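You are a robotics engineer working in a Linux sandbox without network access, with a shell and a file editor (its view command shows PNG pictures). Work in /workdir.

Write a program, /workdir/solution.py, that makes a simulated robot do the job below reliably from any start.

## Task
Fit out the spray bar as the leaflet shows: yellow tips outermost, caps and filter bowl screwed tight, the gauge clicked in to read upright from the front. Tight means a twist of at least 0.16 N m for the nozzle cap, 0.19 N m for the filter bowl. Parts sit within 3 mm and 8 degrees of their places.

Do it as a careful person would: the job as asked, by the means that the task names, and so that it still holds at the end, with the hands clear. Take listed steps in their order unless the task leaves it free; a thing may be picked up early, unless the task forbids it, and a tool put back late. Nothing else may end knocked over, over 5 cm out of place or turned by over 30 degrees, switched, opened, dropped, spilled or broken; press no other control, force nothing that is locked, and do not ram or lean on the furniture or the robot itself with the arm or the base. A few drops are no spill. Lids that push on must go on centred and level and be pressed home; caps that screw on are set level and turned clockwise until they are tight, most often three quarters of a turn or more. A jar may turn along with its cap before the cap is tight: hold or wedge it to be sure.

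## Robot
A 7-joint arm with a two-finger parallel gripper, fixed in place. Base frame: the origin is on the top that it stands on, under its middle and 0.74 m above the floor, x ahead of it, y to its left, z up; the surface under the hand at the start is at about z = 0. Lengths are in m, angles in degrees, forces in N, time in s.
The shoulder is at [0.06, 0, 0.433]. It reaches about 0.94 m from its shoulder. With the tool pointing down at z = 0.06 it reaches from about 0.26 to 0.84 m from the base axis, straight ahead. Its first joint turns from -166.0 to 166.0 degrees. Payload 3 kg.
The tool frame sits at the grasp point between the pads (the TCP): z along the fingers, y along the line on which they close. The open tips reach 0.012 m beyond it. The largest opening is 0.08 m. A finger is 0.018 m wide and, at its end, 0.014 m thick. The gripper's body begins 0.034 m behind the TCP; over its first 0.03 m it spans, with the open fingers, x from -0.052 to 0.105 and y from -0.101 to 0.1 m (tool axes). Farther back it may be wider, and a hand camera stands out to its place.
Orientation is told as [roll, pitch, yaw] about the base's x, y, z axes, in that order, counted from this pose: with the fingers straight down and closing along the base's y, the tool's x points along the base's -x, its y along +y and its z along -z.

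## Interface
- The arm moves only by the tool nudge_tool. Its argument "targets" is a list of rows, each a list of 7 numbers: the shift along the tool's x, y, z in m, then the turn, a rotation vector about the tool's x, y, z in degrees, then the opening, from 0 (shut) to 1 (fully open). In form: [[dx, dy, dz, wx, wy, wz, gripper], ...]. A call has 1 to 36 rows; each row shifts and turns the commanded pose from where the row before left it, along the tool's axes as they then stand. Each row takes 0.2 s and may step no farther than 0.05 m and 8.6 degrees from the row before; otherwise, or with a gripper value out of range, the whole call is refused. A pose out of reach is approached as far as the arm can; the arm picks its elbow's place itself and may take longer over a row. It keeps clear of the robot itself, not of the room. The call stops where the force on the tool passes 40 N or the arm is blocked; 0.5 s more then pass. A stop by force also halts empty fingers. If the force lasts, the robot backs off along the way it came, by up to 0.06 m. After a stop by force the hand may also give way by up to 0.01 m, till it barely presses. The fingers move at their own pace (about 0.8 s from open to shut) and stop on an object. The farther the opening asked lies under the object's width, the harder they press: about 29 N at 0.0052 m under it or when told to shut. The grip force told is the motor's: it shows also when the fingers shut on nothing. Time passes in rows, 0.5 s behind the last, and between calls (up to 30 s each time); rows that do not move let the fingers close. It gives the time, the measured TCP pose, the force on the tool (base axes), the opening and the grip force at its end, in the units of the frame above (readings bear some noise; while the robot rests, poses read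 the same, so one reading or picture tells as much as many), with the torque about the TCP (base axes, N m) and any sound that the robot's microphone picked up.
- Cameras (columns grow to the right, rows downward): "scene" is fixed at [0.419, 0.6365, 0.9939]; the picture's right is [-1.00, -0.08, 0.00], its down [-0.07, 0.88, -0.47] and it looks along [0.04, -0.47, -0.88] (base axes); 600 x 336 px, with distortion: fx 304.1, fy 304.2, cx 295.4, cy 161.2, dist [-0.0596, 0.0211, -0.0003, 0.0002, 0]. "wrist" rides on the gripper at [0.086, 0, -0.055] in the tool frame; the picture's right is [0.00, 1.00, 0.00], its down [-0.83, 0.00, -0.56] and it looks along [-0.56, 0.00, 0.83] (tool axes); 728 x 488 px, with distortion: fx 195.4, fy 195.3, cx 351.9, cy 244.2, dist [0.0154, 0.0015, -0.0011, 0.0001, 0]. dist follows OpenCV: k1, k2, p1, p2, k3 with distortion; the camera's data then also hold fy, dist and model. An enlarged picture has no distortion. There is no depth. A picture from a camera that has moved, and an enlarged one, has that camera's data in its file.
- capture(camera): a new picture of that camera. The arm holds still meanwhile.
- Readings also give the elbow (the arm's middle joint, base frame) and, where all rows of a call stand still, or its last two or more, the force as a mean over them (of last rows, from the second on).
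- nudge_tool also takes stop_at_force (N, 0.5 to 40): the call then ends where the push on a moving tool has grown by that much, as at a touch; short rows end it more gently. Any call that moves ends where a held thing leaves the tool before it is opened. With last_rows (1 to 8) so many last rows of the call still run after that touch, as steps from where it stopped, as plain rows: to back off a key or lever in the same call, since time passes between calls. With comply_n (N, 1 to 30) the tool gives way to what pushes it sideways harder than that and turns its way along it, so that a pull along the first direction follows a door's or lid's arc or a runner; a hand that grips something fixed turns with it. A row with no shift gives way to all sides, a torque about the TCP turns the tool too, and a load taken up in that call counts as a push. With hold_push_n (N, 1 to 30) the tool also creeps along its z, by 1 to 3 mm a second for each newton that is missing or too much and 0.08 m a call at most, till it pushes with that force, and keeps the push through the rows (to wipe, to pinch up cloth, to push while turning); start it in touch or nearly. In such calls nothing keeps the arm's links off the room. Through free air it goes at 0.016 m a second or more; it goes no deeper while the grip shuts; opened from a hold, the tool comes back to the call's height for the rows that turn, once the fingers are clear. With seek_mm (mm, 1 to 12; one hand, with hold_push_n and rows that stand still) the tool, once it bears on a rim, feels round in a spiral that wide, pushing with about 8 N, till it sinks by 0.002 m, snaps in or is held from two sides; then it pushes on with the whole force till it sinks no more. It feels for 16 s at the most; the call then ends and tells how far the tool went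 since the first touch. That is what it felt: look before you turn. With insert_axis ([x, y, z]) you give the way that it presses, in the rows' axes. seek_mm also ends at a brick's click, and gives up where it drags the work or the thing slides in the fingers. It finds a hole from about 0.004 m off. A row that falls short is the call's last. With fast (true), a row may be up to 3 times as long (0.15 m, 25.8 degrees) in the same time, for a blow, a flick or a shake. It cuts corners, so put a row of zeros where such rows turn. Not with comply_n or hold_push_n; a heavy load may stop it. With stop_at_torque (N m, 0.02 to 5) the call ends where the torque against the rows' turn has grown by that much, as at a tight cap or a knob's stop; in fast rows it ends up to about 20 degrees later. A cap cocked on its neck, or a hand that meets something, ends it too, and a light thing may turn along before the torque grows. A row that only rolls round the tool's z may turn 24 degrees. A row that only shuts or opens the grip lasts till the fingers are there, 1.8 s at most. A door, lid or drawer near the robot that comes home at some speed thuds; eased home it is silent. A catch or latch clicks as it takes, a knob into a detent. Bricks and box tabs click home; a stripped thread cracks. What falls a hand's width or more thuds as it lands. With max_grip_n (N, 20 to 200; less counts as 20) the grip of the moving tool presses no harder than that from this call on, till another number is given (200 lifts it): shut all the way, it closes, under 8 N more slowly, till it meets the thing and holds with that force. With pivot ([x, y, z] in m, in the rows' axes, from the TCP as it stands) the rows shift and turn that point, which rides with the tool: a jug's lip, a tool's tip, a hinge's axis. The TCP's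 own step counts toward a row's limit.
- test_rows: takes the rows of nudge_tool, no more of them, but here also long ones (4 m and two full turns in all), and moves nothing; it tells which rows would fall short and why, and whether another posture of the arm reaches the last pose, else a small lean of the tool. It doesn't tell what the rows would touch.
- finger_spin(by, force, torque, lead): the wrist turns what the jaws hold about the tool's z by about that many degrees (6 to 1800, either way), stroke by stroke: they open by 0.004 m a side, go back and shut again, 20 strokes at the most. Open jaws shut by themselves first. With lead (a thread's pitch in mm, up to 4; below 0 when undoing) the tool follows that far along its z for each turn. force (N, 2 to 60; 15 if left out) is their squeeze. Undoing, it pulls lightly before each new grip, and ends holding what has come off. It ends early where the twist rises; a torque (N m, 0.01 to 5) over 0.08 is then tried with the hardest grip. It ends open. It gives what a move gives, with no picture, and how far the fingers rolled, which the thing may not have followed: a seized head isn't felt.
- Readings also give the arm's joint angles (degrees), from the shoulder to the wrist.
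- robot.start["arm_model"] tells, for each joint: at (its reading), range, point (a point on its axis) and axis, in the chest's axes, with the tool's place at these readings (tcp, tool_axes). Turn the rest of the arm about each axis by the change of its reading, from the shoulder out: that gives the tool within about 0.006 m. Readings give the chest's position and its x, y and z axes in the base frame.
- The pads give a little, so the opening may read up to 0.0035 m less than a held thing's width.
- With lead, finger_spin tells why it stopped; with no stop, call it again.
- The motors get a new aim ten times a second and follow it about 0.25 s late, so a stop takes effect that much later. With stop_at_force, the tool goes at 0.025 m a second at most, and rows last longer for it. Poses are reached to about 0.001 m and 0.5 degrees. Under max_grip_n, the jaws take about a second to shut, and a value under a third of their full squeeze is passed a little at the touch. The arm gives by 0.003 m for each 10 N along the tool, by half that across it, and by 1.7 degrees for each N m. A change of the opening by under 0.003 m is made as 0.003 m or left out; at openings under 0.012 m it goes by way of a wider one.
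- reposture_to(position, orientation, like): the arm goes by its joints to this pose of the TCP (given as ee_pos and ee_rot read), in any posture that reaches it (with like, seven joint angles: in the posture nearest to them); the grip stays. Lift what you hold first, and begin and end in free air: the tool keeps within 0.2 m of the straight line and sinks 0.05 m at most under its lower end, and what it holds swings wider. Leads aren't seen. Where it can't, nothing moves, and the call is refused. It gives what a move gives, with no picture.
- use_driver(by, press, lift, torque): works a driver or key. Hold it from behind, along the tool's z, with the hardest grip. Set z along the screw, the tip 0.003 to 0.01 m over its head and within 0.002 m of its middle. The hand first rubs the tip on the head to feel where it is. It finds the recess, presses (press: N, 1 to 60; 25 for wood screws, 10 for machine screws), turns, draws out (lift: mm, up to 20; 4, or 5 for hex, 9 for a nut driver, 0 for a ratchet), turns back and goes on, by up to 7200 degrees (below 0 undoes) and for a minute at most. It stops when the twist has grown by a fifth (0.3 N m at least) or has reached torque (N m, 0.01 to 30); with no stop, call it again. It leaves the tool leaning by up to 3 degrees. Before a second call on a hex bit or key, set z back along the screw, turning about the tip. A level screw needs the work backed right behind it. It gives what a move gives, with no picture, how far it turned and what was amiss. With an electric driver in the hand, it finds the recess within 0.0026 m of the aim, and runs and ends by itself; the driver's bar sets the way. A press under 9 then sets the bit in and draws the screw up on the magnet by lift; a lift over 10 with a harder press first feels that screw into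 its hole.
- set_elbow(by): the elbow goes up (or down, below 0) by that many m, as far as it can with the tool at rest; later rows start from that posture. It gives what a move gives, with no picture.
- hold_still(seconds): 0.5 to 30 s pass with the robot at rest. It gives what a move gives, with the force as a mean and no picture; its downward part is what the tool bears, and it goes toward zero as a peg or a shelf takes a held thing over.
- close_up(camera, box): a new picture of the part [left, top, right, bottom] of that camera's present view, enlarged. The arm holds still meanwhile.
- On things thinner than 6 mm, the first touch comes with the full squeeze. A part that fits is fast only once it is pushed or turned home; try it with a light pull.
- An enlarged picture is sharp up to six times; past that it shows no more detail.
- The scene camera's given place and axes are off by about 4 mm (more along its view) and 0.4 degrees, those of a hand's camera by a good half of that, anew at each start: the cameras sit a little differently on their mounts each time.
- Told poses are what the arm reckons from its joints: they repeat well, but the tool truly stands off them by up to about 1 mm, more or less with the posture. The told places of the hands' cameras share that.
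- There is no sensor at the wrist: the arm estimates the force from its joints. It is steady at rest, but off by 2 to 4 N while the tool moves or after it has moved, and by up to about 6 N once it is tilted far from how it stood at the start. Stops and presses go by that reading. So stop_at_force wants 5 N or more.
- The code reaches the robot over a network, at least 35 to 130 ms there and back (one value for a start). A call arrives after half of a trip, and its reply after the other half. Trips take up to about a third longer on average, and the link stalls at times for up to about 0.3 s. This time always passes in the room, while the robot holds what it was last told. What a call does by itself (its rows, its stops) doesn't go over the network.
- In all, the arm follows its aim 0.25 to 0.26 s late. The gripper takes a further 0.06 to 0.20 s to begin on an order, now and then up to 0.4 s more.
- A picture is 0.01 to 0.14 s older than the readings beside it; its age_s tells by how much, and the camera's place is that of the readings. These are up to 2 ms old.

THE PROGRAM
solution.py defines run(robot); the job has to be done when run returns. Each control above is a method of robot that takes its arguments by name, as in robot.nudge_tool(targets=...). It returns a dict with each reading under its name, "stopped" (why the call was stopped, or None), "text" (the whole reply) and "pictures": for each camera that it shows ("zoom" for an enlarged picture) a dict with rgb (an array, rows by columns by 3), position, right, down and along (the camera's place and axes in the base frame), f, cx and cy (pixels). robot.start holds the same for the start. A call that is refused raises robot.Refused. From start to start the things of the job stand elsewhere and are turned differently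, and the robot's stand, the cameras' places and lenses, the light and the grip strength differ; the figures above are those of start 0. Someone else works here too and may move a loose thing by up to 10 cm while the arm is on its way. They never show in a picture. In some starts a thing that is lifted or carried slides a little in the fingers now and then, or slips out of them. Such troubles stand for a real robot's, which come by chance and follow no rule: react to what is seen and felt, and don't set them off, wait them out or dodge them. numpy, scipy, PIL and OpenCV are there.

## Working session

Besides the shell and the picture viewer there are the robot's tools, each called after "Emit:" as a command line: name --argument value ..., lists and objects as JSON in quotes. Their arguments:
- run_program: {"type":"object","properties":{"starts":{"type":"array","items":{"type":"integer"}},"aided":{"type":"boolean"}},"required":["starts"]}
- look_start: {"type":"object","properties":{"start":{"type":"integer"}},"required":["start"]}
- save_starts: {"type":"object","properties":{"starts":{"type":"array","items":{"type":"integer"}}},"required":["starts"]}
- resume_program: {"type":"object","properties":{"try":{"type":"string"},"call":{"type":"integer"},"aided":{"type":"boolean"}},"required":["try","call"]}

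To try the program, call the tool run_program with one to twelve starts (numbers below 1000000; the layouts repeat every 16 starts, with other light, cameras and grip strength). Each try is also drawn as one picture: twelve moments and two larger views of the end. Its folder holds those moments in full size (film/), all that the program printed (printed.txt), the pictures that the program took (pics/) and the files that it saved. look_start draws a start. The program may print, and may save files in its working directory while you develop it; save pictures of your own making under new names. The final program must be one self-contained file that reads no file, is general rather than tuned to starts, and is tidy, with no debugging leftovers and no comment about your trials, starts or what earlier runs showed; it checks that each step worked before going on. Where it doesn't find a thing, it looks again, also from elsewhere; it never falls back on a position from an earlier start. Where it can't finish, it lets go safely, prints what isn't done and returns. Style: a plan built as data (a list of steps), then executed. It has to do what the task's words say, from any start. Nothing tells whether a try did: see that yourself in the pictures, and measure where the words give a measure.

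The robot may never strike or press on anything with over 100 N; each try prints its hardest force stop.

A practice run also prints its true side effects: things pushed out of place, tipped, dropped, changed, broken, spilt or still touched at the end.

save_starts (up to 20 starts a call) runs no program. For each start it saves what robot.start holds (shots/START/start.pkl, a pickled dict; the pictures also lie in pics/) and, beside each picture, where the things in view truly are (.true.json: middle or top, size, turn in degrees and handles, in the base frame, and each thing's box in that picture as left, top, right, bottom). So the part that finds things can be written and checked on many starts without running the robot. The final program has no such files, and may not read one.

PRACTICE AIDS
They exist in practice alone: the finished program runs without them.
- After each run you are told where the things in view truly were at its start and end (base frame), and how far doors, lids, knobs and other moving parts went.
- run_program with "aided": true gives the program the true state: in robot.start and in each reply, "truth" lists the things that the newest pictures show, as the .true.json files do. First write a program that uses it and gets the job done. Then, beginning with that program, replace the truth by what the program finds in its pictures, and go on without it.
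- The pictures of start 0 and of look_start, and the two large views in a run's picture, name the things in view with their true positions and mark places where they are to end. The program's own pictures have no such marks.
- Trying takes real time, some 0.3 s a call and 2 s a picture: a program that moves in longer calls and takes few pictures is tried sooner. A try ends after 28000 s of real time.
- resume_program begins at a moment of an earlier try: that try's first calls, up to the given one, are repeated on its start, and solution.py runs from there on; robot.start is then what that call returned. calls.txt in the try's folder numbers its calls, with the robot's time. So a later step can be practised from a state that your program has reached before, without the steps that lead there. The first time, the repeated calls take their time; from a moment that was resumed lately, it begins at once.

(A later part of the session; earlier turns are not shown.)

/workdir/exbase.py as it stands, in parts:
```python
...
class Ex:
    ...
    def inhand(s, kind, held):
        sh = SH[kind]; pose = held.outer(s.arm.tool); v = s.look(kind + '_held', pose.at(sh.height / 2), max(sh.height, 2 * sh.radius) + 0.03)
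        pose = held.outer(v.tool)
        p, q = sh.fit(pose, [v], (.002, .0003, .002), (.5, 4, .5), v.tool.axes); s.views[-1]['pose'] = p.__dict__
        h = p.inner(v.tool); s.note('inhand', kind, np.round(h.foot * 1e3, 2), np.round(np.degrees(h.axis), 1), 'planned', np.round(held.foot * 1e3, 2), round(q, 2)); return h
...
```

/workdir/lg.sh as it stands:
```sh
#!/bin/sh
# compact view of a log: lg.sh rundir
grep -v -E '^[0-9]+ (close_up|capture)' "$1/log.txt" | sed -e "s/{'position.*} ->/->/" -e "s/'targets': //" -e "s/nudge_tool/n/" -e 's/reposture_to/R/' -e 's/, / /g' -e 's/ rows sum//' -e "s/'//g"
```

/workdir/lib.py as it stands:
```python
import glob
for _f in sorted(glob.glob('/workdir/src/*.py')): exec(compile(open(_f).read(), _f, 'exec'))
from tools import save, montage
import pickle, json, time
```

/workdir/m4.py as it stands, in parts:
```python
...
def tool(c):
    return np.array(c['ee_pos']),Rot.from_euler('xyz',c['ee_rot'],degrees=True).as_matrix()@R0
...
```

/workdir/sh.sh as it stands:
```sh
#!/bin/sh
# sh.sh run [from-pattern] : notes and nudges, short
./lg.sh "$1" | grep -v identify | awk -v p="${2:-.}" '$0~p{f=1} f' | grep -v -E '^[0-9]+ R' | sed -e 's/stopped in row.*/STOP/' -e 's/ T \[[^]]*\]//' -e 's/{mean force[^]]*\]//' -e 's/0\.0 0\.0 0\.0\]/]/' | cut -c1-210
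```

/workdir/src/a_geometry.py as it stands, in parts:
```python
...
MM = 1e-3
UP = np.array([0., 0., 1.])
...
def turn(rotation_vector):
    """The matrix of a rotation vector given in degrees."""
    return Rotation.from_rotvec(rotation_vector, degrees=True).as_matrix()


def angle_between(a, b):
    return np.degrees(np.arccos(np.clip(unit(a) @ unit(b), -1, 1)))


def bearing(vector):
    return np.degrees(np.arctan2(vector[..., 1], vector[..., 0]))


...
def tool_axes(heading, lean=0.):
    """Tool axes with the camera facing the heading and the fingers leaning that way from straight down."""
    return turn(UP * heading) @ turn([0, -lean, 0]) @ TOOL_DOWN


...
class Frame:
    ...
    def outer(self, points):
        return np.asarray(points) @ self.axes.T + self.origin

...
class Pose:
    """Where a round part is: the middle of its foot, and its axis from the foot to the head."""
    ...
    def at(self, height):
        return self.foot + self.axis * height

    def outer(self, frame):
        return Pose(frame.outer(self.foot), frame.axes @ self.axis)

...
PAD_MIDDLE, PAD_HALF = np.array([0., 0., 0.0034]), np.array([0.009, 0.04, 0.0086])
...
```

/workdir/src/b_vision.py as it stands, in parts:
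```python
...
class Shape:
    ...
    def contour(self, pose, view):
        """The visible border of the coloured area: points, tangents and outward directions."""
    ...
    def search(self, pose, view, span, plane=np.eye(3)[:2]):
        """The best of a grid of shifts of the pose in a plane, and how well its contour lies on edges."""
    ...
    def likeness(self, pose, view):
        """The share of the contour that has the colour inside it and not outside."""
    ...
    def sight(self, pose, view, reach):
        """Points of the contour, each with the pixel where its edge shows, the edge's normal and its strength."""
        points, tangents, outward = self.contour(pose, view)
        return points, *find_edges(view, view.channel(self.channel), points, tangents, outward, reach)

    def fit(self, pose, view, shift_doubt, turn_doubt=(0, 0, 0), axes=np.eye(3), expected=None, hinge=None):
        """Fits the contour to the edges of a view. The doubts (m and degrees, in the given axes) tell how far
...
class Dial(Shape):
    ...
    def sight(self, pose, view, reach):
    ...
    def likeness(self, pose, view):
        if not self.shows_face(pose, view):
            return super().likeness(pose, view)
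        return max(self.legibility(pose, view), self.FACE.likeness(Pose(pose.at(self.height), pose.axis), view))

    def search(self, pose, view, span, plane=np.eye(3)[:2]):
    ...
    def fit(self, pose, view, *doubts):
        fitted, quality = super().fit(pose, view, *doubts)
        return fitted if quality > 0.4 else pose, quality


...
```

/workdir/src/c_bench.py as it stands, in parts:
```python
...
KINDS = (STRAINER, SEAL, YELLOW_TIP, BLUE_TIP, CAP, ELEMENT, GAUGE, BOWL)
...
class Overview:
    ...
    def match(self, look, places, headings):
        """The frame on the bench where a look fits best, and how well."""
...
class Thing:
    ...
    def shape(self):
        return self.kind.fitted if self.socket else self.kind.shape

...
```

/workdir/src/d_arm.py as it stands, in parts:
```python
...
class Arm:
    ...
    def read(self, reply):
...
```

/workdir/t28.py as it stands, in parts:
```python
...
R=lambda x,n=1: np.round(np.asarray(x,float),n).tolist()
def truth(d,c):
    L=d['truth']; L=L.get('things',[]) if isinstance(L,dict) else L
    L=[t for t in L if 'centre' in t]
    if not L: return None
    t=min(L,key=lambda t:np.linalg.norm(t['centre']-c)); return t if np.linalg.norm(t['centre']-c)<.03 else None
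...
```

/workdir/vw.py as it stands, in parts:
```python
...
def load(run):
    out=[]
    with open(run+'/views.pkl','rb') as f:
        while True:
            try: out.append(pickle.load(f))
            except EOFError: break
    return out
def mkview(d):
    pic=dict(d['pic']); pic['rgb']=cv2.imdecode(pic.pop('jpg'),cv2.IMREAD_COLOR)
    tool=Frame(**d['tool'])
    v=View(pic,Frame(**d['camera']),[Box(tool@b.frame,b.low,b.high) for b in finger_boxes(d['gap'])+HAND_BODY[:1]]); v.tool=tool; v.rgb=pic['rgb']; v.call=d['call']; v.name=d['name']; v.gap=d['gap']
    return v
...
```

```bash
cd /workdir && cat > t36.py <<'EOF'
import re,glob,sys,numpy as np
rows={}
for r in sorted(sum((glob.glob(g) for g in sys.argv[1:]),[])):
    L=open(r+'/log.txt').read().split('\n'); kind=None; i=0
    for i,l in enumerate(L):
        m=re.search(r'> fit \((.*) (port \d|neck|coupler)\)',l)
        if m: kind=m.group(1).split()[-1]
        if '# > put' in l:
            seg=[]
            for x in L[i+1:]:
                if '# > ' in x and 'screw' not in x: break
                seg.append(x)
            ml=[x for x in seg if '# measure_load' in x]; lo=[x for x in seg if '# locate' in x]; pd=[x for x in seg if '# push_down' in x]
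            if not(ml and lo): continue
            def d(x):
                m=re.search(r'TRUE (\w+) d\[(.*?)\]',x); return np.array(eval(m.group(2))) if m else np.full(3,np.nan)
            like=lambda x: float(re.search(r' ([0-9.]+)\) TRUE| ([0-9.]+)\)$',x).group(1) or 0) if re.search(r' ([0-9.]+)\) TRUE',x) else np.nan
            e=d(ml[0])-d(lo[0])
            rows.setdefault(kind,[]).append((np.hypot(*e[:2]),like(lo[0]),float(pd[0].split('->')[1].split()[0])*1e3 if pd else np.nan,like(lo[1]) if len(lo)>1 else np.nan,float(re.search(r'lean (\S+)',ml[0]).group(1)),r[5:]))
for k,v in rows.items():
    a=np.array([x[:5] for x in v]); print(k,len(v))
    for j,n in enumerate(('lat err','guide like','left mm','check like')):
        c=np.sort(a[:,j][~np.isnan(a[:,j])])
        if len(c): print('   ',n,np.round(c[:4],2),'med',np.round(np.median(c),2),np.round(c[-5:],2))
EOF
python t36.py 'runs/030*' 'runs/034*' 'runs/035*'; cat t29.py
```

```text
strainer 73
    guide like [1. 1. 1. 1.] med 1.0 [1. 1. 1. 1. 1.]
    left mm [-1.91 -1.67 -1.51 -1.07] med -0.18 [ 3.67 22.3  23.6  23.7  23.8 ]
    check like [0.99 1.   1.   1.  ] med 1.0 [1. 1. 1. 1. 1.]
seal 68
    lat err [0.14 0.14 0.2  0.2 ] med 0.71 [1.53 1.53 1.58 1.77 3.4 ]
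    guide like [0.99 1.   1.   1.  ] med 1.0 [1. 1. 1. 1. 1.]
    left mm [-1.99 -1.83 -1.79 -1.68] med 2.5 [4.64 4.67 4.67 4.71 4.95]
    check like [0.53 0.64 0.82 0.87] med 0.95 [1. 1. 1. 1. 1.]
tip 71
    lat err [0.1  0.1  0.14 0.22] med 0.71 [1.53 1.58 1.68 1.77 2.24]
    guide like [0.58 0.6  0.63 0.67] med 0.87 [0.9  0.9  0.92 0.92 0.94]
    left mm [-1.11 -1.07 -0.93 -0.81] med -0.17 [0.28 0.72 1.14 1.23 2.67]
    check like [0.96 0.97 0.99 1.  ] med 1.0 [1. 1. 1. 1. 1.]
cap 70
    lat err [0.1  0.1  0.14 0.2 ] med 1.19 [3.71 4.6  5.16 5.27 5.64]
    guide like [0. 0. 0. 0.] med 0.85 [0.88 0.88 0.89 0.9  0.9 ]
    left mm [7.38 7.59 7.65 7.85] med 8.72 [33.4 33.4 33.5 33.5 33.5]
    check like [0.65 0.68 0.69 0.7 ] med 0.86 [0.9  0.9  0.9  0.91 0.92]
element 24
    guide like [0.19 0.19 0.2  0.2 ] med 0.98 [1. 1. 1. 1. 1.]
    left mm [-0.3  -0.26 -0.24  0.11] med 0.73 [15.3 15.4 15.7 16.2 16.2]
    check like [1. 1. 1. 1.] med 1.0 [1. 1. 1. 1. 1.]
bowl 12
    lat err [0.32 0.51 1.08 1.08] med 0.79 [0.32 0.51 1.08 1.08]
    guide like [1. 1. 1. 1.] med 1.0 [1. 1. 1. 1. 1.]
    left mm [8.32 8.98 9.05 9.54] med 9.59 [9.54 9.64 9.81 9.82 9.84]
    check like [0.86 0.87 0.87 0.88] med 0.89 [0.89 0.9  0.92 0.93 0.95]
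gauge 15
    guide like [0.17 0.6  0.84 0.86] med 0.95 [0.99 0.99 0.99 1.   1.  ]
    left mm [0.13 0.25 0.44 0.57] med 0.71 [0.78 0.79 0.99 1.51 1.58]
    check like [1. 1. 1. 1.] med 1.0 [1. 1. 1. 1. 1.]
"""replays measure_load with Shape.follow on saved views"""
from vw import *
import lib
from t28 import truth,R
K={'strainer':STRAINER,'seal':SEAL,'cap':CAP,'element':ELEMENT,'bowl':BOWL,'gauge':GAUGE}
def cases(runs):
  for run in runs:
    D=load(run); ref=None; first=False
    for d in D:
        if 'pic' not in d: continue
        tool=Frame(**d['tool'])
        if d['name']=='look_closely':
            t=truth(d,d['point']); first=bool(t and np.linalg.norm(d['point']-tool.origin)<.03)
            if first: ref=tool.inner(t['centre'])
        if d['name']=='measure_load' and first:
            first=False; t=truth(d,d['point']); fits=[f for f in D if f.get('fit')==d['call']]
            if not t or not fits: continue
            n=t['name'].split(); kind=K.get(n[-1]) or (YELLOW_TIP if 'yellow' in n else BLUE_TIP)
            yield run,d,kind,Pose(**fits[0]['start']),(tool.inner(t['centre'])-ref),t['tilt']
if __name__=='__main__':
  E={}
  for run,d,kind,exp,moved,tilt in cases(sys.argv[1:]):
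    v=mkview(d); p=kind.held.follow(exp,v,kind.play); h=kind.shape.height/2
    got=(p.at(h)-exp.at(h))@v.tool.axes; err=(got-moved)[::2]*1e3; tl=angle_between(p.axis,UP)
    E.setdefault(kind.name,[]).append((*err,tl-tilt,kind.held.likeness(p,v)))
    if p is not exp: print(run[5:],d['call'],kind.name,'moved',R(moved[::2]*1e3),'tilt',tilt,'got',R(got[::2]*1e3),R(tl),'like',R(E[kind.name][-1][3],2))
  for k,e in E.items(): e=np.array(e); print(k,len(e),'rms',R(np.sqrt((e[:,:3]**2).mean(0))),'max',R(np.abs(e[:,:3]).max(0)),'like min',R(e[:,3].min(),2))
```

```bash
cd /workdir && grep -l "locate Sdark.*82.0\]->.* 0\.[56][0-9]*) " runs/03[0-5]*/log.txt; ./sh.sh runs/034_start8 "fit .seal port 4" | awk '/fit .blue/{exit} {print}' | grep -E "measure_load|locate|TROUBLE|push_down|press" | cut -c1-175; python vw.py runs/036_start11 196 214 219 -n -g -s
```

```text
runs/030_start5/log.txt
runs/034_start8/log.txt
  # locate SdarkP[758.9 429.3 14.6]->(P[757.7 427.2 14.6] 0.958) TRUE seal d[-0.7 -0.2 0.4] tilt 0 yaw -135.0
  # locate SdarkP[757.7 427.2 14.6]->(P[757.5 427.3 15.0] 0.886) TRUE seal d[-0.5 -0.3 -0.0] tilt 0 yaw -135.0
  # measure_load like 1.00 d[0.3 -0.3 -0.3] P[4.3 -0.0 11.1]ax[-0.498 -0.0 -0.867] lean 29.9 tilt 0.1 TRUE seal d[0.2 0.1 -0.0] tilt 2 yaw -135.0
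  # measure_load like 0.72 d[0.5 0.7 -0.5] P[2.8 -0.0 5.4]ax[-0.627 -0.0 -0.779] lean 38.8 tilt 9.1 TRUE seal d[-0.7 -0.3 -5.8] tilt 2 yaw 25.0
  # locate SredP[401.7 48.3 50.0]->(P[402.9 47.9 50.4] 1) TRUE strainer d[-0.9 0.1 0.1] tilt 0 yaw 74.0
  # !! TROUBLE in put the seal has turned in the fingers
  # measure_load like 0.73 d[0.7 0.1 -0.6] P[7.1 -0.0 10.9]ax[-0.626 -0.0 -0.78] lean 38.7 tilt 0.2 TRUE seal d[-1.2 1.1 1.1] tilt 9 yaw -25.0
  # locate SredP[401.7 48.3 50.0]->(P[402.2 47.9 49.9] 0.99) TRUE strainer d[-0.2 0.1 0.6] tilt 0 yaw 74.0
  # push_down (F[403.2 47.1 94.9] h140.0 7) -> 0.00101 
  # locate SdarkP[402.2 47.9 82.0]->(P[402.2 47.6 81.3]ax[-0.034 -0.019 0.999] 0.636) TRUE seal d[-1.0 1.5 -2.8] tilt 0 yaw -25.0
  # > press_home (seal P[402.2 47.9 82.0])
  # push_down (F[402.2 47.9 96.0] h10.0 12) -> 0.0024 
```

View /workdir/v/a.png

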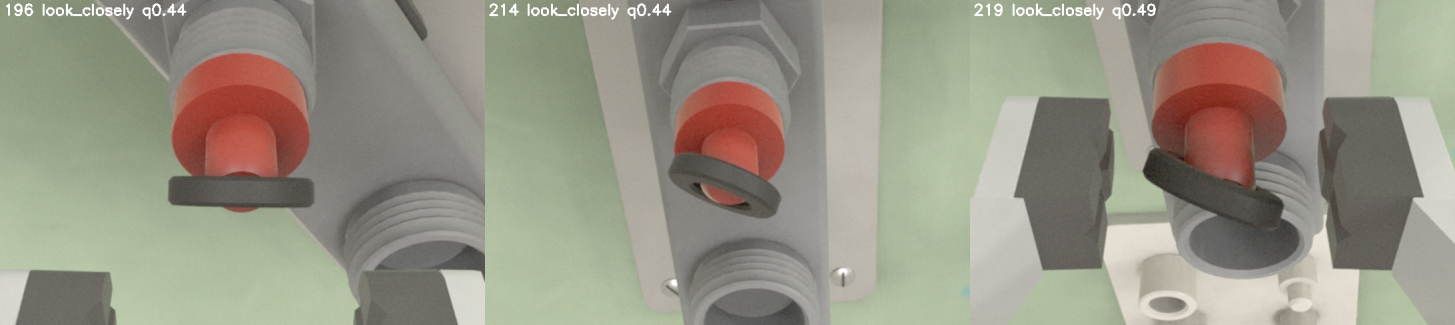

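```bash
cd /workdir && python vw.py runs/034_start8 | tr ' ' '\n' | awk -F: '$1>425 && $1<460' | tr '\n' ' '; ./sh.sh runs/030_start5 "fit .seal" | grep -E -B7 -A3 "82.0\]->.* 0\.53" | grep '#' | cut -c1-170; python vw.py runs/034_start8 433 437 442 454 -g
```

```text
427:look_clos 433:measure_l 437:measure_l 439:look_clos 443:measure_l 445:look_clos 454:look_clos   # seat (F[419.6 -1.9 92.1] h0.0) -> True 
  # locate SdarkP[422.7 -1.9 82.0]->(P[422.6 -2.0 82.2]ax[0.019 0.004 1.0] 0.532) TRUE seal d[-2.7 -0.0 3.3] tilt 47 yaw -154.0
  # > fit (seal port 3)
  # > search (seal)
  # choose (seal port 3) -> (sealP[654.5 253.6 13.9] Way(at [655.0 253.8 25.3] h20 l-10 hov[0.0 0.0 58.0] c0.54 q[23.0 52.0 0.0 91.0 0.0 47.0 3.0])) 5.6s
```

View /workdir/v/a.png

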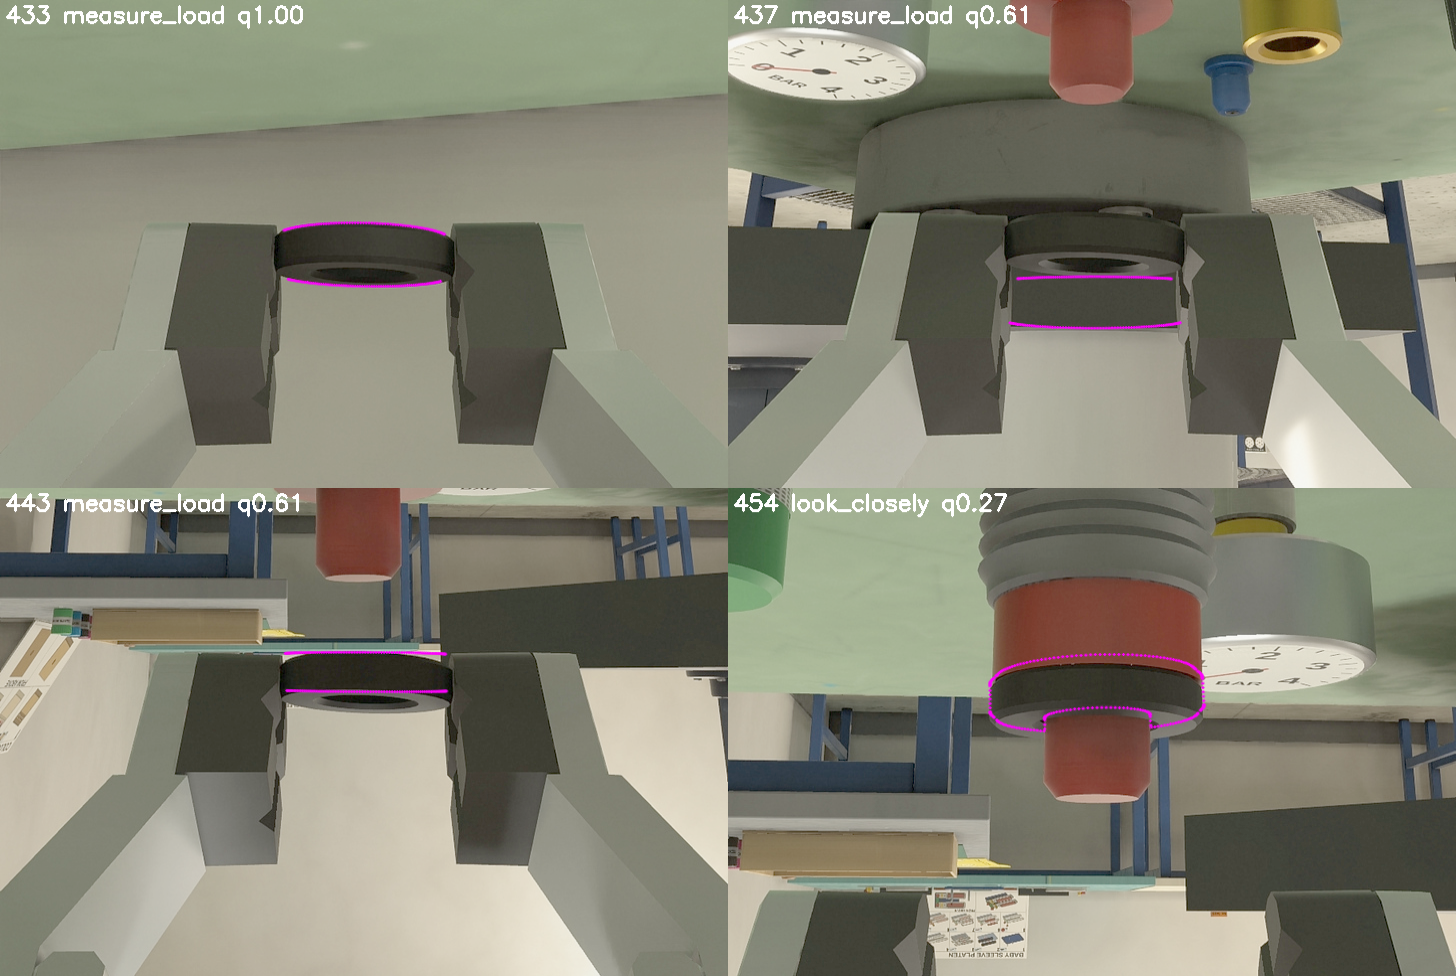

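```bash
cd /workdir && ./sh.sh runs/030_start5 "fit .seal port 2" | awk '/fit .seal port 3/{exit} {print}' | tail -17 | cut -c1-170; ./sh.sh runs/030_start5 "fit .blue tip port 2" | awk '/fit .blue tip port 3/{exit} {print}' | tail -14 | cut -c1-170
```

```text
355 n {1 [0.0 0.0 0.0 ] g 19.5} -> 551.0 [0.6237 0.2213 0.0247] [0.1 -0.1 19.9] F [1.0 0.6 -0.4] gap 0.0207 4.4   } 
356 n {3 [0.0 0.0 -10.2 ] g 19.5 stop_at_force: 18} -> 552.2 [0.6237 0.2211 0.0353] [0.1 -0.1 19.9] F [0.9 0.4 -2.1] gap 0.0207 5.3    
357 n {1 [0.0 0.0 0.0 ] g 19.5} -> 553.0 [0.6238 0.2212 0.0352] [0.1 -0.1 19.9] F [0.9 0.5 -2.1] gap 0.0207 4.8   } 
358 n {3 [0.0 0.0 -47.2 ] g 19.5} -> 554.2 [0.6238 0.2217 0.0821] [0.1 -0.1 19.9] F [1.3 0.9 -0.4] gap 0.0207 4.6    
  # measure_load like 1.00 d[0.1 -0.6 -0.3] P[-3.3 -0.0 10.0]ax[0.019 -0.0 -1.0] lean -1.1 tilt 1.2 TRUE seal d[-3.1 -1.8 2.0] tilt 6 yaw -136.0
  # way_to_socket (port 2) -> Way(at [418.8 -1.9 92.1] h0 l-1 hov[5.0 0.0 27.0] c0.01 q[-0.0 18.0 -0.0 159.0 -0.0 4.0 -0.0]) 
  # > put (port 2 Way(at [418.8 -1.9 92.1] h0 l-1 hov[5.0 0.0 27.0] c0.01 q[-0.0 18.0 -0.0 159.0 -0.0 4.0 -0.0]))
  # measure_load like 0.94 d[0.3 -0.5 -0.2] P[-3.3 -0.0 10.0]ax[0.019 -0.0 -1.0] lean -1.1 tilt 0.2 TRUE seal d[-3.1 -0.1 2.0] tilt 5 yaw -156.0
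  # locate SredP[421.9 -1.9 50.0]->(P[422.7 -1.9 50.2] 1) TRUE strainer d[0.3 -0.1 0.3] tilt 0 yaw 29.0
367 n {2 [4.0 0.0 12.1 ] g 19.5} -> 562.7 [0.4194 -0.0018 0.1073] [-0.2 1.0 -0.1] F [0.3 0.6 -0.3] gap 0.0207 5.0    
368 n {4 [-0.2 0.0 12.0 ] g 19.5 stop_at_force: 7.0} -> 564.1 [0.4203 -0.0014 0.0961] [-0.2 1.0 0.0] F [0.6 0.0 1.9] gap 0.0207 4.4    
369 n {6 [-0.1 0.0 7.1 -0.2 0.1 -0.0] g 19.5 stop_at_force: 7.0} -> 565.4 [0.4197 -0.0017 0.0943] [-0.2 1.1 -0.1] F [0.1 0.5 0.5] gap 0.0204 3.9 STOP
  # seat (F[419.6 -1.9 92.1] h0.0) -> True 
370 n {1 [0.0 0.0 0.0 ] g 32.0} -> 566.4 [0.4198 -0.0017 0.0943] [-0.2 1.1 -0.1] F [0.3 0.6 -0.1] gap 0.0325 0.1   } 
371 n {2 [0.2 -0.0 -12.8 ] g 32.0} -> 567.5 [0.4198 -0.0014 0.1069] [-0.2 1.1 -0.1] F [0.7 0.5 -1.9] gap 0.0325 0.0    
372 n {1 [-4.8 -0.0 -12.1 ] g 32.0} -> 568.3 [0.4246 -0.0022 0.1196] [-0.2 1.1 -0.1] F [1.2 1.0 -1.5] gap 0.0325 0.0    
  # locate SdarkP[422.7 -1.9 82.0]->(P[422.6 -2.0 82.2]ax[0.019 0.004 1.0] 0.532) TRUE seal d[-2.7 -0.0 3.3] tilt 47 yaw -154.0
519 n {4 [0.0 0.0 -67.7 ] g 0.0} -> 749.6 [0.4004 0.1799 0.0891] [0.1 -0.1 29.9] F [1.7 0.6 -2.5] gap 0.0146 38.4    
  # measure_load like 1.00 d[-0.1 -0.2 -0.3] P[-0.3 0.0 17.5]ax[-0.002 0.0 -1.0] lean 0.1 tilt 0.1 TRUE tip d[-0.8 -0.2 0.7] tilt 0 yaw 37.0
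  # way_to_socket (port 2) -> Way(at [421.7 -1.6 103.5] h300 l0 hov[3.0 -4.0 23.0] c0.13 q[-1.0 17.0 -0.0 160.0 -0.0 3.0 59.0]) 
  # > put (port 2 Way(at [421.7 -1.6 103.5] h300 l0 hov[3.0 -4.0 23.0] c0.13 q[-1.0 17.0 -0.0 160.0 -0.0 3.0 59.0]))
  # measure_load like 1.00 d[-0.5 -1.0 -0.0] P[-0.3 0.0 17.5]ax[-0.002 0.0 -1.0] lean 0.1 tilt 0.2 TRUE tip d[-0.4 1.1 -0.0] tilt 0 yaw -53.0
  # locate SredP[421.9 -1.9 50.0]->(P[421.8 -2.3 50.2] 0.585) TRUE strainer d[0.2 0.3 0.3] tilt 0 yaw 27.0
528 n {2 [4.7 -0.3 12.0 -0.0 0.0 -0.0] g 0.0} -> 758.1 [0.4217 -0.002 0.1149] [-0.1 -0.2 -60.0] F [1.4 0.1 1.1] gap 0.0146 38.9    
529 n {3 [0.0 0.0 8.0 ] g 0.0 stop_at_force: 7.0} -> 759.3 [0.4213 -0.0019 0.106] [-0.3 -0.1 -60.0] F [1.0 0.1 -0.5] gap 0.0146 38.8    
530 n {6 [0.0 0.0 6.1 ] g 0.0 stop_at_force: 7.0} -> 761.1 [0.4222 -0.002 0.1034] [-0.2 -0.1 -60.0] F [0.9 0.3 -0.3] gap 0.0146 38.7 STOP
  # seat (F[421.6 -2.0 103.5] h300.0) -> True 
531 n {1 [0.0 0.0 0.0 ] g 32.0} -> 762.3 [0.4222 -0.002 0.1034] [-0.2 -0.1 -60.0] F [0.5 0.3 -0.9] gap 0.0316 0.0   } 
532 n {2 [-0.0 -0.0 -11.1 ] g 32.0} -> 763.3 [0.4212 -0.002 0.1142] [-0.2 -0.1 -60.0] F [0.2 1.7 -2.0] gap 0.0316 0.0    
533 n {1 [-5.0 -0.0 -12.0 ] g 32.0} -> 764.1 [0.4238 -0.0061 0.126] [-0.2 -0.1 -60.0] F [-0.4 2.0 -2.5] gap 0.0316 0.1    
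  # locate SblueP[421.8 -2.3 86.0]->(P[421.6 -1.9 87.0]ax[-0.002 0.006 1.0] 1) TRUE tip d[0.4 0.8 -1.0] tilt 0 yaw -53.0
```

```bash
cd /workdir && ./sh.sh runs/030_start5 "fit .seal port 2" | head -16 | cut -c1-170; python t29.py runs/030_start5 runs/034_start8 runs/035_start8 runs/036_start11 2>&1 | tail -32
```

```text
  # > fit (seal port 2)
  # > search (seal)
  # choose (seal port 2) -> (sealP[624.0 223.1 14.8] Way(at [624.0 223.1 24.8] h20 l-0 hov[0.0 0.0 57.0] c0.37 q[22.0 44.0 -0.0 110.0 -0.0 25.0 2.0])) 5.3s
  # > take (sealP[624.0 223.1 14.8] Way(at [624.0 223.1 24.8] h20 l-0 hov[0.0 0.0 57.0] c0.37 q[22.0 44.0 -0.0 110.0 -0.0 25.0 2.0]))
343 n {1 [0.0 0.0 0.0 ] g 32.0} -> 535.9 [0.3351 -0.0952 0.1281] [0.1 0.3 -19.9] F [0.5 1.5 -1.1] gap 0.032 0.0   } 
  # notice 0 3 1 2 3 1 1 1
  # locate SdarkP[624.0 223.1 14.8]->(P[623.8 221.7 14.6] 1) TRUE seal d[-0.8 0.3 0.4] tilt 0 yaw -135.0
350 n {1 [0.7 -1.3 0.2 ] g 32.0} -> 544.4 [0.6237 0.2213 0.0818] [0.1 -0.1 19.9] F [1.2 1.3 -0.5] gap 0.032 0.1    
351 n {5 [0.0 0.0 47.2 ] g 32.0 stop_at_force: 10} -> 546.9 [0.6238 0.2216 0.0347] [0.1 -0.1 19.9] F [0.7 -0.5 -0.7] gap 0.032 0.0    
352 n {3 [0.0 0.0 10.0 ] g 32.0 stop_at_force: 10} -> 548.1 [0.6236 0.2213 0.0246] [0.1 -0.1 19.9] F [1.0 0.6 -0.4] gap 0.032 0.0    
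  # locate SdarkP[623.8 221.7 14.6]->(P[624.1 221.7 15.4] 0.948) TRUE seal d[-1.1 0.3 -0.4] tilt 0 yaw -135.0
355 n {1 [0.0 0.0 0.0 ] g 19.5} -> 551.0 [0.6237 0.2213 0.0247] [0.1 -0.1 19.9] F [1.0 0.6 -0.4] gap 0.0207 4.4   } 
356 n {3 [0.0 0.0 -10.2 ] g 19.5 stop_at_force: 18} -> 552.2 [0.6237 0.2211 0.0353] [0.1 -0.1 19.9] F [0.9 0.4 -2.1] gap 0.0207 5.3    
357 n {1 [0.0 0.0 0.0 ] g 19.5} -> 553.0 [0.6238 0.2212 0.0352] [0.1 -0.1 19.9] F [0.9 0.5 -2.1] gap 0.0207 4.8   } 
358 n {3 [0.0 0.0 -47.2 ] g 19.5} -> 554.2 [0.6238 0.2217 0.0821] [0.1 -0.1 19.9] F [1.3 0.9 -0.4] gap 0.0207 4.6    
  # measure_load like 1.00 d[0.1 -0.6 -0.3] P[-3.3 -0.0 10.0]ax[0.019 -0.0 -1.0] lean -1.1 tilt 1.2 TRUE seal d[-3.1 -1.8 2.0] tilt 6 yaw -136.0
030_start5 130 strainer moved [1.0, 1.1] tilt 0 got [1.1, 0.8] 0.2 like 0.89
030_start5 161 seal moved [-0.7, -0.8] tilt 2 got [0.6, -1.3] 0.6 like 0.98
030_start5 328 strainer moved [-0.2, 0.9] tilt 0 got [0.1, 1.0] 0.3 like 0.92
030_start5 360 seal moved [-0.5, -2.0] tilt 6 got [-0.7, -1.3] 0.4 like 0.89
030_start5 393 seal moved [-0.6, 0.1] tilt 2 got [0.9, -1.4] 0.5 like 0.96
030_start5 554 blue tip moved [1.2, 0.2] tilt 0 got [0.5, 1.5] 0.1 like 1.0
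030_start5 693 cap moved [-0.5, 0.0] tilt 0 got [0.6, -0.4] 0.1 like 0.57
034_start8 160 seal moved [-0.4, -1.7] tilt 4 got [-0.2, -1.5] 0.3 like 0.97
034_start8 228 cap moved [0.4, -0.0] tilt 0 got [-0.2, -0.6] 0.1 like 0.56
034_start8 433 seal moved [-1.2, -0.3] tilt 2 got [-0.5, -1.0] 1.1 like 1.0
034_start8 754 filter element moved [-0.6, -0.5] tilt 0 got [-0.7, -0.0] 0.6 like 0.83
035_start8 412 filter element moved [0.4, -0.7] tilt 90 got [-0.5, -1.0] 90.2 like 0.74
035_start8 794 cap moved [0.4, -0.0] tilt 0 got [-0.1, -0.3] 0.1 like 0.55
035_start8 825 cap moved [0.8, -0.6] tilt 0 got [-0.1, -0.4] 0.1 like 0.46
036_start11 181 seal moved [-0.1, -0.9] tilt 1 got [0.6, -1.2] 0.7 like 1.0
036_start11 249 seal moved [-0.6, 0.4] tilt 1 got [0.5, -1.7] 0.7 like 1.0
036_start11 293 seal moved [-1.1, -0.7] tilt 2 got [0.4, -1.5] 0.5 like 1.0
strainer 11 rms [0.8, 0.6, 0.2] max [1.6, 1.1, 0.3] like min 0.85
seal 14 rms [0.8, 0.9, 2.2] max [1.5, 2.0, 5.6] like min 0.69
yellow tip 7 rms [0.8, 0.4, 0.1] max [1.7, 0.9, 0.2] like min 0.97
cap 10 rms [0.5, 0.6, 0.1] max [1.1, 1.3, 0.3] like min 0.46
blue tip 5 rms [0.6, 1.5, 0.1] max [0.8, 3.0, 0.2] like min 0.93
filter element 9 rms [0.4, 0.3, 0.2] max [0.9, 0.6, 0.6] like min 0.74
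```

```bash
cd /workdir && cat > t37.py <<'EOF'
"""in-hand fit quality per kind (all measure_load views), and recovery from perturbed expectations"""
from vw import *
from t28 import truth,R
import re
K={k.name:k for k in KINDS}
def cases(runs):
  for run in runs:
    D=load(run); L=open(run+'/log.txt').read().split('\n'); kind_at={}; k=None
    for l in L:
        m=re.search(r'> take \(([a-z ]+)P',l)
        if m: k=K[m.group(1)]
        m=re.match(r'(\d+) close_up',l)
        if m: kind_at[int(m.group(1))]=k
    fits={}
    for f in D:
        if 'fit' in f: fits.setdefault(f['fit'],[]).append(f)
    for d in D:
        if 'pic' in d and d['name']=='measure_load' and d['call'] in fits:
            yield run,d,kind_at[d['call']],Pose(**fits[d['call']][0]['start'])
if __name__=='__main__':
  C=[(r,{k:v for k,v in d.items()},k.name,e.__dict__) for r,d,k,e in cases(sys.argv[1:])]
  pickle.dump(C,open('v/inhand.pkl','wb')); E={}
  for run,d,k,e in C:
    kind=K[k]; v=mkview(d); exp=Pose(**e); ax=tool_axes(bearing(v.tool.axes[:,1])-90)
    p,q=kind.held.fit(exp,v,(0.0006,0.0004,0.001),(0.3,2,0.3),ax)
    E.setdefault(k,[]).append((q,kind.held.likeness(p,v)))
  for k,e in E.items():
    e=np.array(e); print(k,len(e),'q',R(np.percentile(e[:,0],[0,3,10,25,50,90]),2),'like',R(np.percentile(e[:,1],[0,3,10,25,50,90]),2))
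EOF
python t37.py runs/034_start{8,10,11,12,13,14,15,4,9,2} runs/035_start{0,3,5,6,7,8}
```

```text
strainer 104 q [0.14, 0.58, 0.81, 0.87, 0.91, 0.94] like [0.27, 0.8, 0.87, 0.9, 0.91, 0.92]
seal 99 q [0.0, 0.32, 0.52, 0.77, 0.94, 1.0] like [0.0, 0.72, 0.91, 0.98, 1.0, 1.0]
yellow tip 56 q [0.16, 0.39, 0.74, 0.8, 0.85, 0.96] like [0.36, 0.44, 0.98, 1.0, 1.0, 1.0]
cap 115 q [0.43, 0.52, 0.79, 0.84, 0.88, 0.93] like [0.46, 0.57, 0.83, 0.9, 0.98, 1.0]
blue tip 40 q [0.68, 0.74, 0.76, 0.83, 0.88, 0.97] like [0.91, 0.95, 1.0, 1.0, 1.0, 1.0]
filter element 47 q [0.27, 0.45, 0.53, 0.76, 0.9, 0.94] like [0.6, 0.73, 0.75, 0.84, 0.93, 1.0]
filter bowl 41 q [0.4, 0.42, 0.53, 0.58, 0.65, 0.87] like [0.4, 0.48, 0.62, 0.67, 0.73, 1.0]
gauge 36 q [0.19, 0.26, 0.93, 0.98, 1.0, 1.0] like [0.62, 0.91, 0.95, 1.0, 1.0, 1.0]
```

```bash
cd /workdir && cat > t38.py <<'EOF'
from vw import *
from t28 import truth,R
from multiprocessing import Pool
K={k.name:k for k in KINDS}
def cands(self, expected, view):
    pads, axes = view.tool.outer(PAD_MIDDLE), tool_axes(bearing(view.tool.axes[:, 1]) - 90)
    hinge = (pads - expected.foot) @ expected.axis
    kept = self.fit(expected, view, (0.0002, 0.0004, 0.0002), (0.3, 0.5, 0.3), axes)
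    plane, doubts = axes.T[::2] * [[0.25], [1]], (0.0006, 0.0004, 0.003)
    starts = [self.search(Pose(pads + rotation @ (expected.foot - pads), rotation @ expected.axis), view, 0.01, plane)
              for rotation in turn(np.arange(-40, 41, 5)[:, None] * axes[:, 1])]
    slid = self.fit(starts[len(starts) // 2][0], view, doubts, (0.3, 0.3, 0.3), axes, expected, hinge)
    turned = self.fit(max(starts, key=lambda start: start[1])[0], view, doubts, (0.3, 6, 0.3), axes, expected, hinge)
    return [(p.__dict__,q,self.likeness(p,view),len(self.sight(p,view,3)[0]) if len(self.contour(p,view)[0])>3 else 0) for p,q in (kept,slid,turned)], axes
def work(c):
    run,d,k,e=c; kind=K[k]; v=mkview(d); exp=Pose(**e); out=[]
    pads=v.tool.outer(PAD_MIDDLE); y=v.tool.axes[:,1]; rng=np.random.default_rng(d['call'])
    for dz,ang in ((0,0),(rng.uniform(2,6),0),(rng.uniform(0,3),rng.choice([-1,1])*rng.uniform(8,32))):
        Rm=turn(y*ang); p=Pose(pads+Rm@(exp.foot-pads)+UP*dz*MM,Rm@exp.axis)
        try: out.append((p.__dict__,*cands(kind.held,p,v)))
        except Exception as x: out.append(None)
    t=truth(d,d['point'])
    return run,d['call'],k,e,out,(t and (t['centre'],t['tilt'])),d['gap']
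if __name__=='__main__':
    C=pickle.load(open('v/inhand.pkl','rb'))
    with Pool(2) as p: O=p.map(work,C,8)
    pickle.dump(O,open('v/inhand_c.pkl','wb'))
EOF
export OMP_NUM_THREADS=1 OPENBLAS_NUM_THREADS=1; time python t38.py
```

```text
real	2m16.883s
user	4m29.601s
sys	0m0.829s
```

```bash
cd /workdir && cat > t39.py <<'EOF'
from vw import *
from t28 import R
K={k.name:k for k in KINDS}
O=pickle.load(open('v/inhand_c.pkl','rb'))
def ev(rule,show=False):
    T={}
    for run,call,k,e,out,t,gap in O:
        kind=K[k]; ref=Pose(**e); h=kind.shape.height/2
        if gap<kind.width-.004: continue
        if t and (np.linalg.norm(t[0]-ref.at(h))>.0035 or abs(t[1]-angle_between(ref.axis,UP))>7): continue
        for j,o in enumerate(out):
            if o is None: continue
            exp=Pose(**o[0]); C=[(Pose(**c[0]),*c[1:]) for c in o[1]]; axes=o[2]
            if C[0][2]>.6 and np.linalg.norm((C[0][0].foot-exp.foot)@axes[:,::2])<kind.play and rule.__dict__.get('early',lambda C:True)(C): p,l=exp,C[0][2]
            else:
                i=rule(C,exp); p,l=C[i][0],C[i][2]
            err=np.linalg.norm((p.at(h)-ref.at(h))@axes[:,::2])*1e3; a=angle_between(p.axis,ref.axis)
            res=2 if l<.35 else int(err>2.2 or a>(3.5 if kind.torque else 7))
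            T.setdefault(k.split()[-1],np.zeros((3,3),int))[j,res]+=1
            if show and res==1 and j==0: print(run[5:],call,k,R(err),R(a),[R(c[1:],2) for c in C])
    print(rule.__name__,' | '.join(f"{k} "+' '.join(f"{v[j,1]}+{v[j,2]}" for j in range(3)) for k,v in T.items()),'   total',sum(T.values())[:,1:].tolist(), sum(T.values()).sum(1))
def old(C,e): return np.argmax([C[0][1]-.05,C[1][1],C[2][1]-.15])
def angle(C,e): return np.argmax([C[0][1]-.05,C[1][1],C[2][1]-.15-angle_between(C[2][0].axis,e.axis)/100])
def count(C,e):
    n=max(C[0][3],1); s=[c[1]*min(1,c[3]/n) for c in C]; return np.argmax([s[0]-.05,s[1],s[2]-.15])
def both(C,e):
    n=max(C[0][3],1); s=[(c[1]+c[2])/2*min(1,c[3]/n) for c in C]; return np.argmax([s[0],s[1]-.03,s[2]-.13])
def both2(C,e):
    n=max(C[0][3],1); s=[(c[1]+c[2])/2*min(1,c[3]/n) for c in C]; return np.argmax([s[0],s[1]-.03,s[2]-.1-angle_between(C[2][0].axis,e.axis)/300])
if __name__=='__main__':
    for r in (old,angle,count,both,both2): ev(r)
    ev(both2,True)
EOF
python t39.py
```

```text
old strainer 2+0 3+0 9+1 | seal 2+0 4+0 19+0 | tip 0+0 3+0 24+0 | cap 1+0 6+0 29+0 | element 0+0 1+0 5+2 | bowl 1+0 5+0 19+0 | gauge 0+0 7+0 7+0    total [[6, 0], [29, 0], [112, 3]] [521 521 521]
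angle strainer 2+0 3+0 10+1 | seal 2+0 4+0 26+1 | tip 0+0 3+0 38+0 | cap 0+0 6+0 31+1 | element 0+0 1+0 6+2 | bowl 1+0 5+0 21+2 | gauge 0+0 7+0 7+0    total [[5, 0], [29, 0], [139, 7]] [521 521 521]
count strainer 2+0 3+0 9+1 | seal 2+0 4+0 18+0 | tip 0+0 3+0 25+0 | cap 1+0 6+0 29+0 | element 0+0 1+0 5+2 | bowl 1+0 5+0 19+1 | gauge 0+0 7+2 21+5    total [[6, 0], [29, 2], [126, 9]] [521 521 521]
both strainer 2+0 3+0 8+1 | seal 2+0 4+0 15+0 | tip 0+0 3+0 25+0 | cap 1+0 6+0 30+0 | element 0+0 5+0 5+2 | bowl 1+0 7+0 19+1 | gauge 0+0 16+9 18+8    total [[6, 0], [44, 9], [120, 12]] [521 521 521]
both2 strainer 2+0 3+0 8+1 | seal 2+0 4+0 15+0 | tip 0+0 3+0 28+0 | cap 0+0 6+0 31+0 | element 0+0 5+0 5+2 | bowl 1+0 7+0 19+1 | gauge 0+0 16+9 18+8    total [[5, 0], [44, 9], [124, 12]] [521 521 521]
034_start8 437 seal 5.8 8.9 [[0.38, 0.17, 156.0], [0.32, 0.59, 157.0], [0.61, 0.72, 155.0]]
034_start10 307 strainer 3.2 0.6 [[0.34, 0.43, 68.0], [0.78, 0.88, 67.0], [0.55, 0.73, 56.0]]
034_start10 340 strainer 2.6 0.2 [[0.11, 0.23, 137.0], [0.85, 0.99, 136.0], [0.83, 0.99, 136.0]]
034_start12 384 seal 2.2 0.5 [[0.79, 0.95, 332.0], [0.96, 0.95, 324.0], [0.94, 0.96, 342.0]]
035_start7 311 filter bowl 2.2 4.1 [[0.39, 0.47, 124.0], [0.4, 0.6, 129.0], [0.83, 0.92, 116.0]]
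both2 strainer 2+0 3+0 8+1 | seal 2+0 4+0 15+0 | tip 0+0 3+0 28+0 | cap 0+0 6+0 31+0 | element 0+0 5+0 5+2 | bowl 1+0 7+0 19+1 | gauge 0+0 16+9 18+8    total [[5, 0], [44, 9], [124, 12]] [521 521 521]
```

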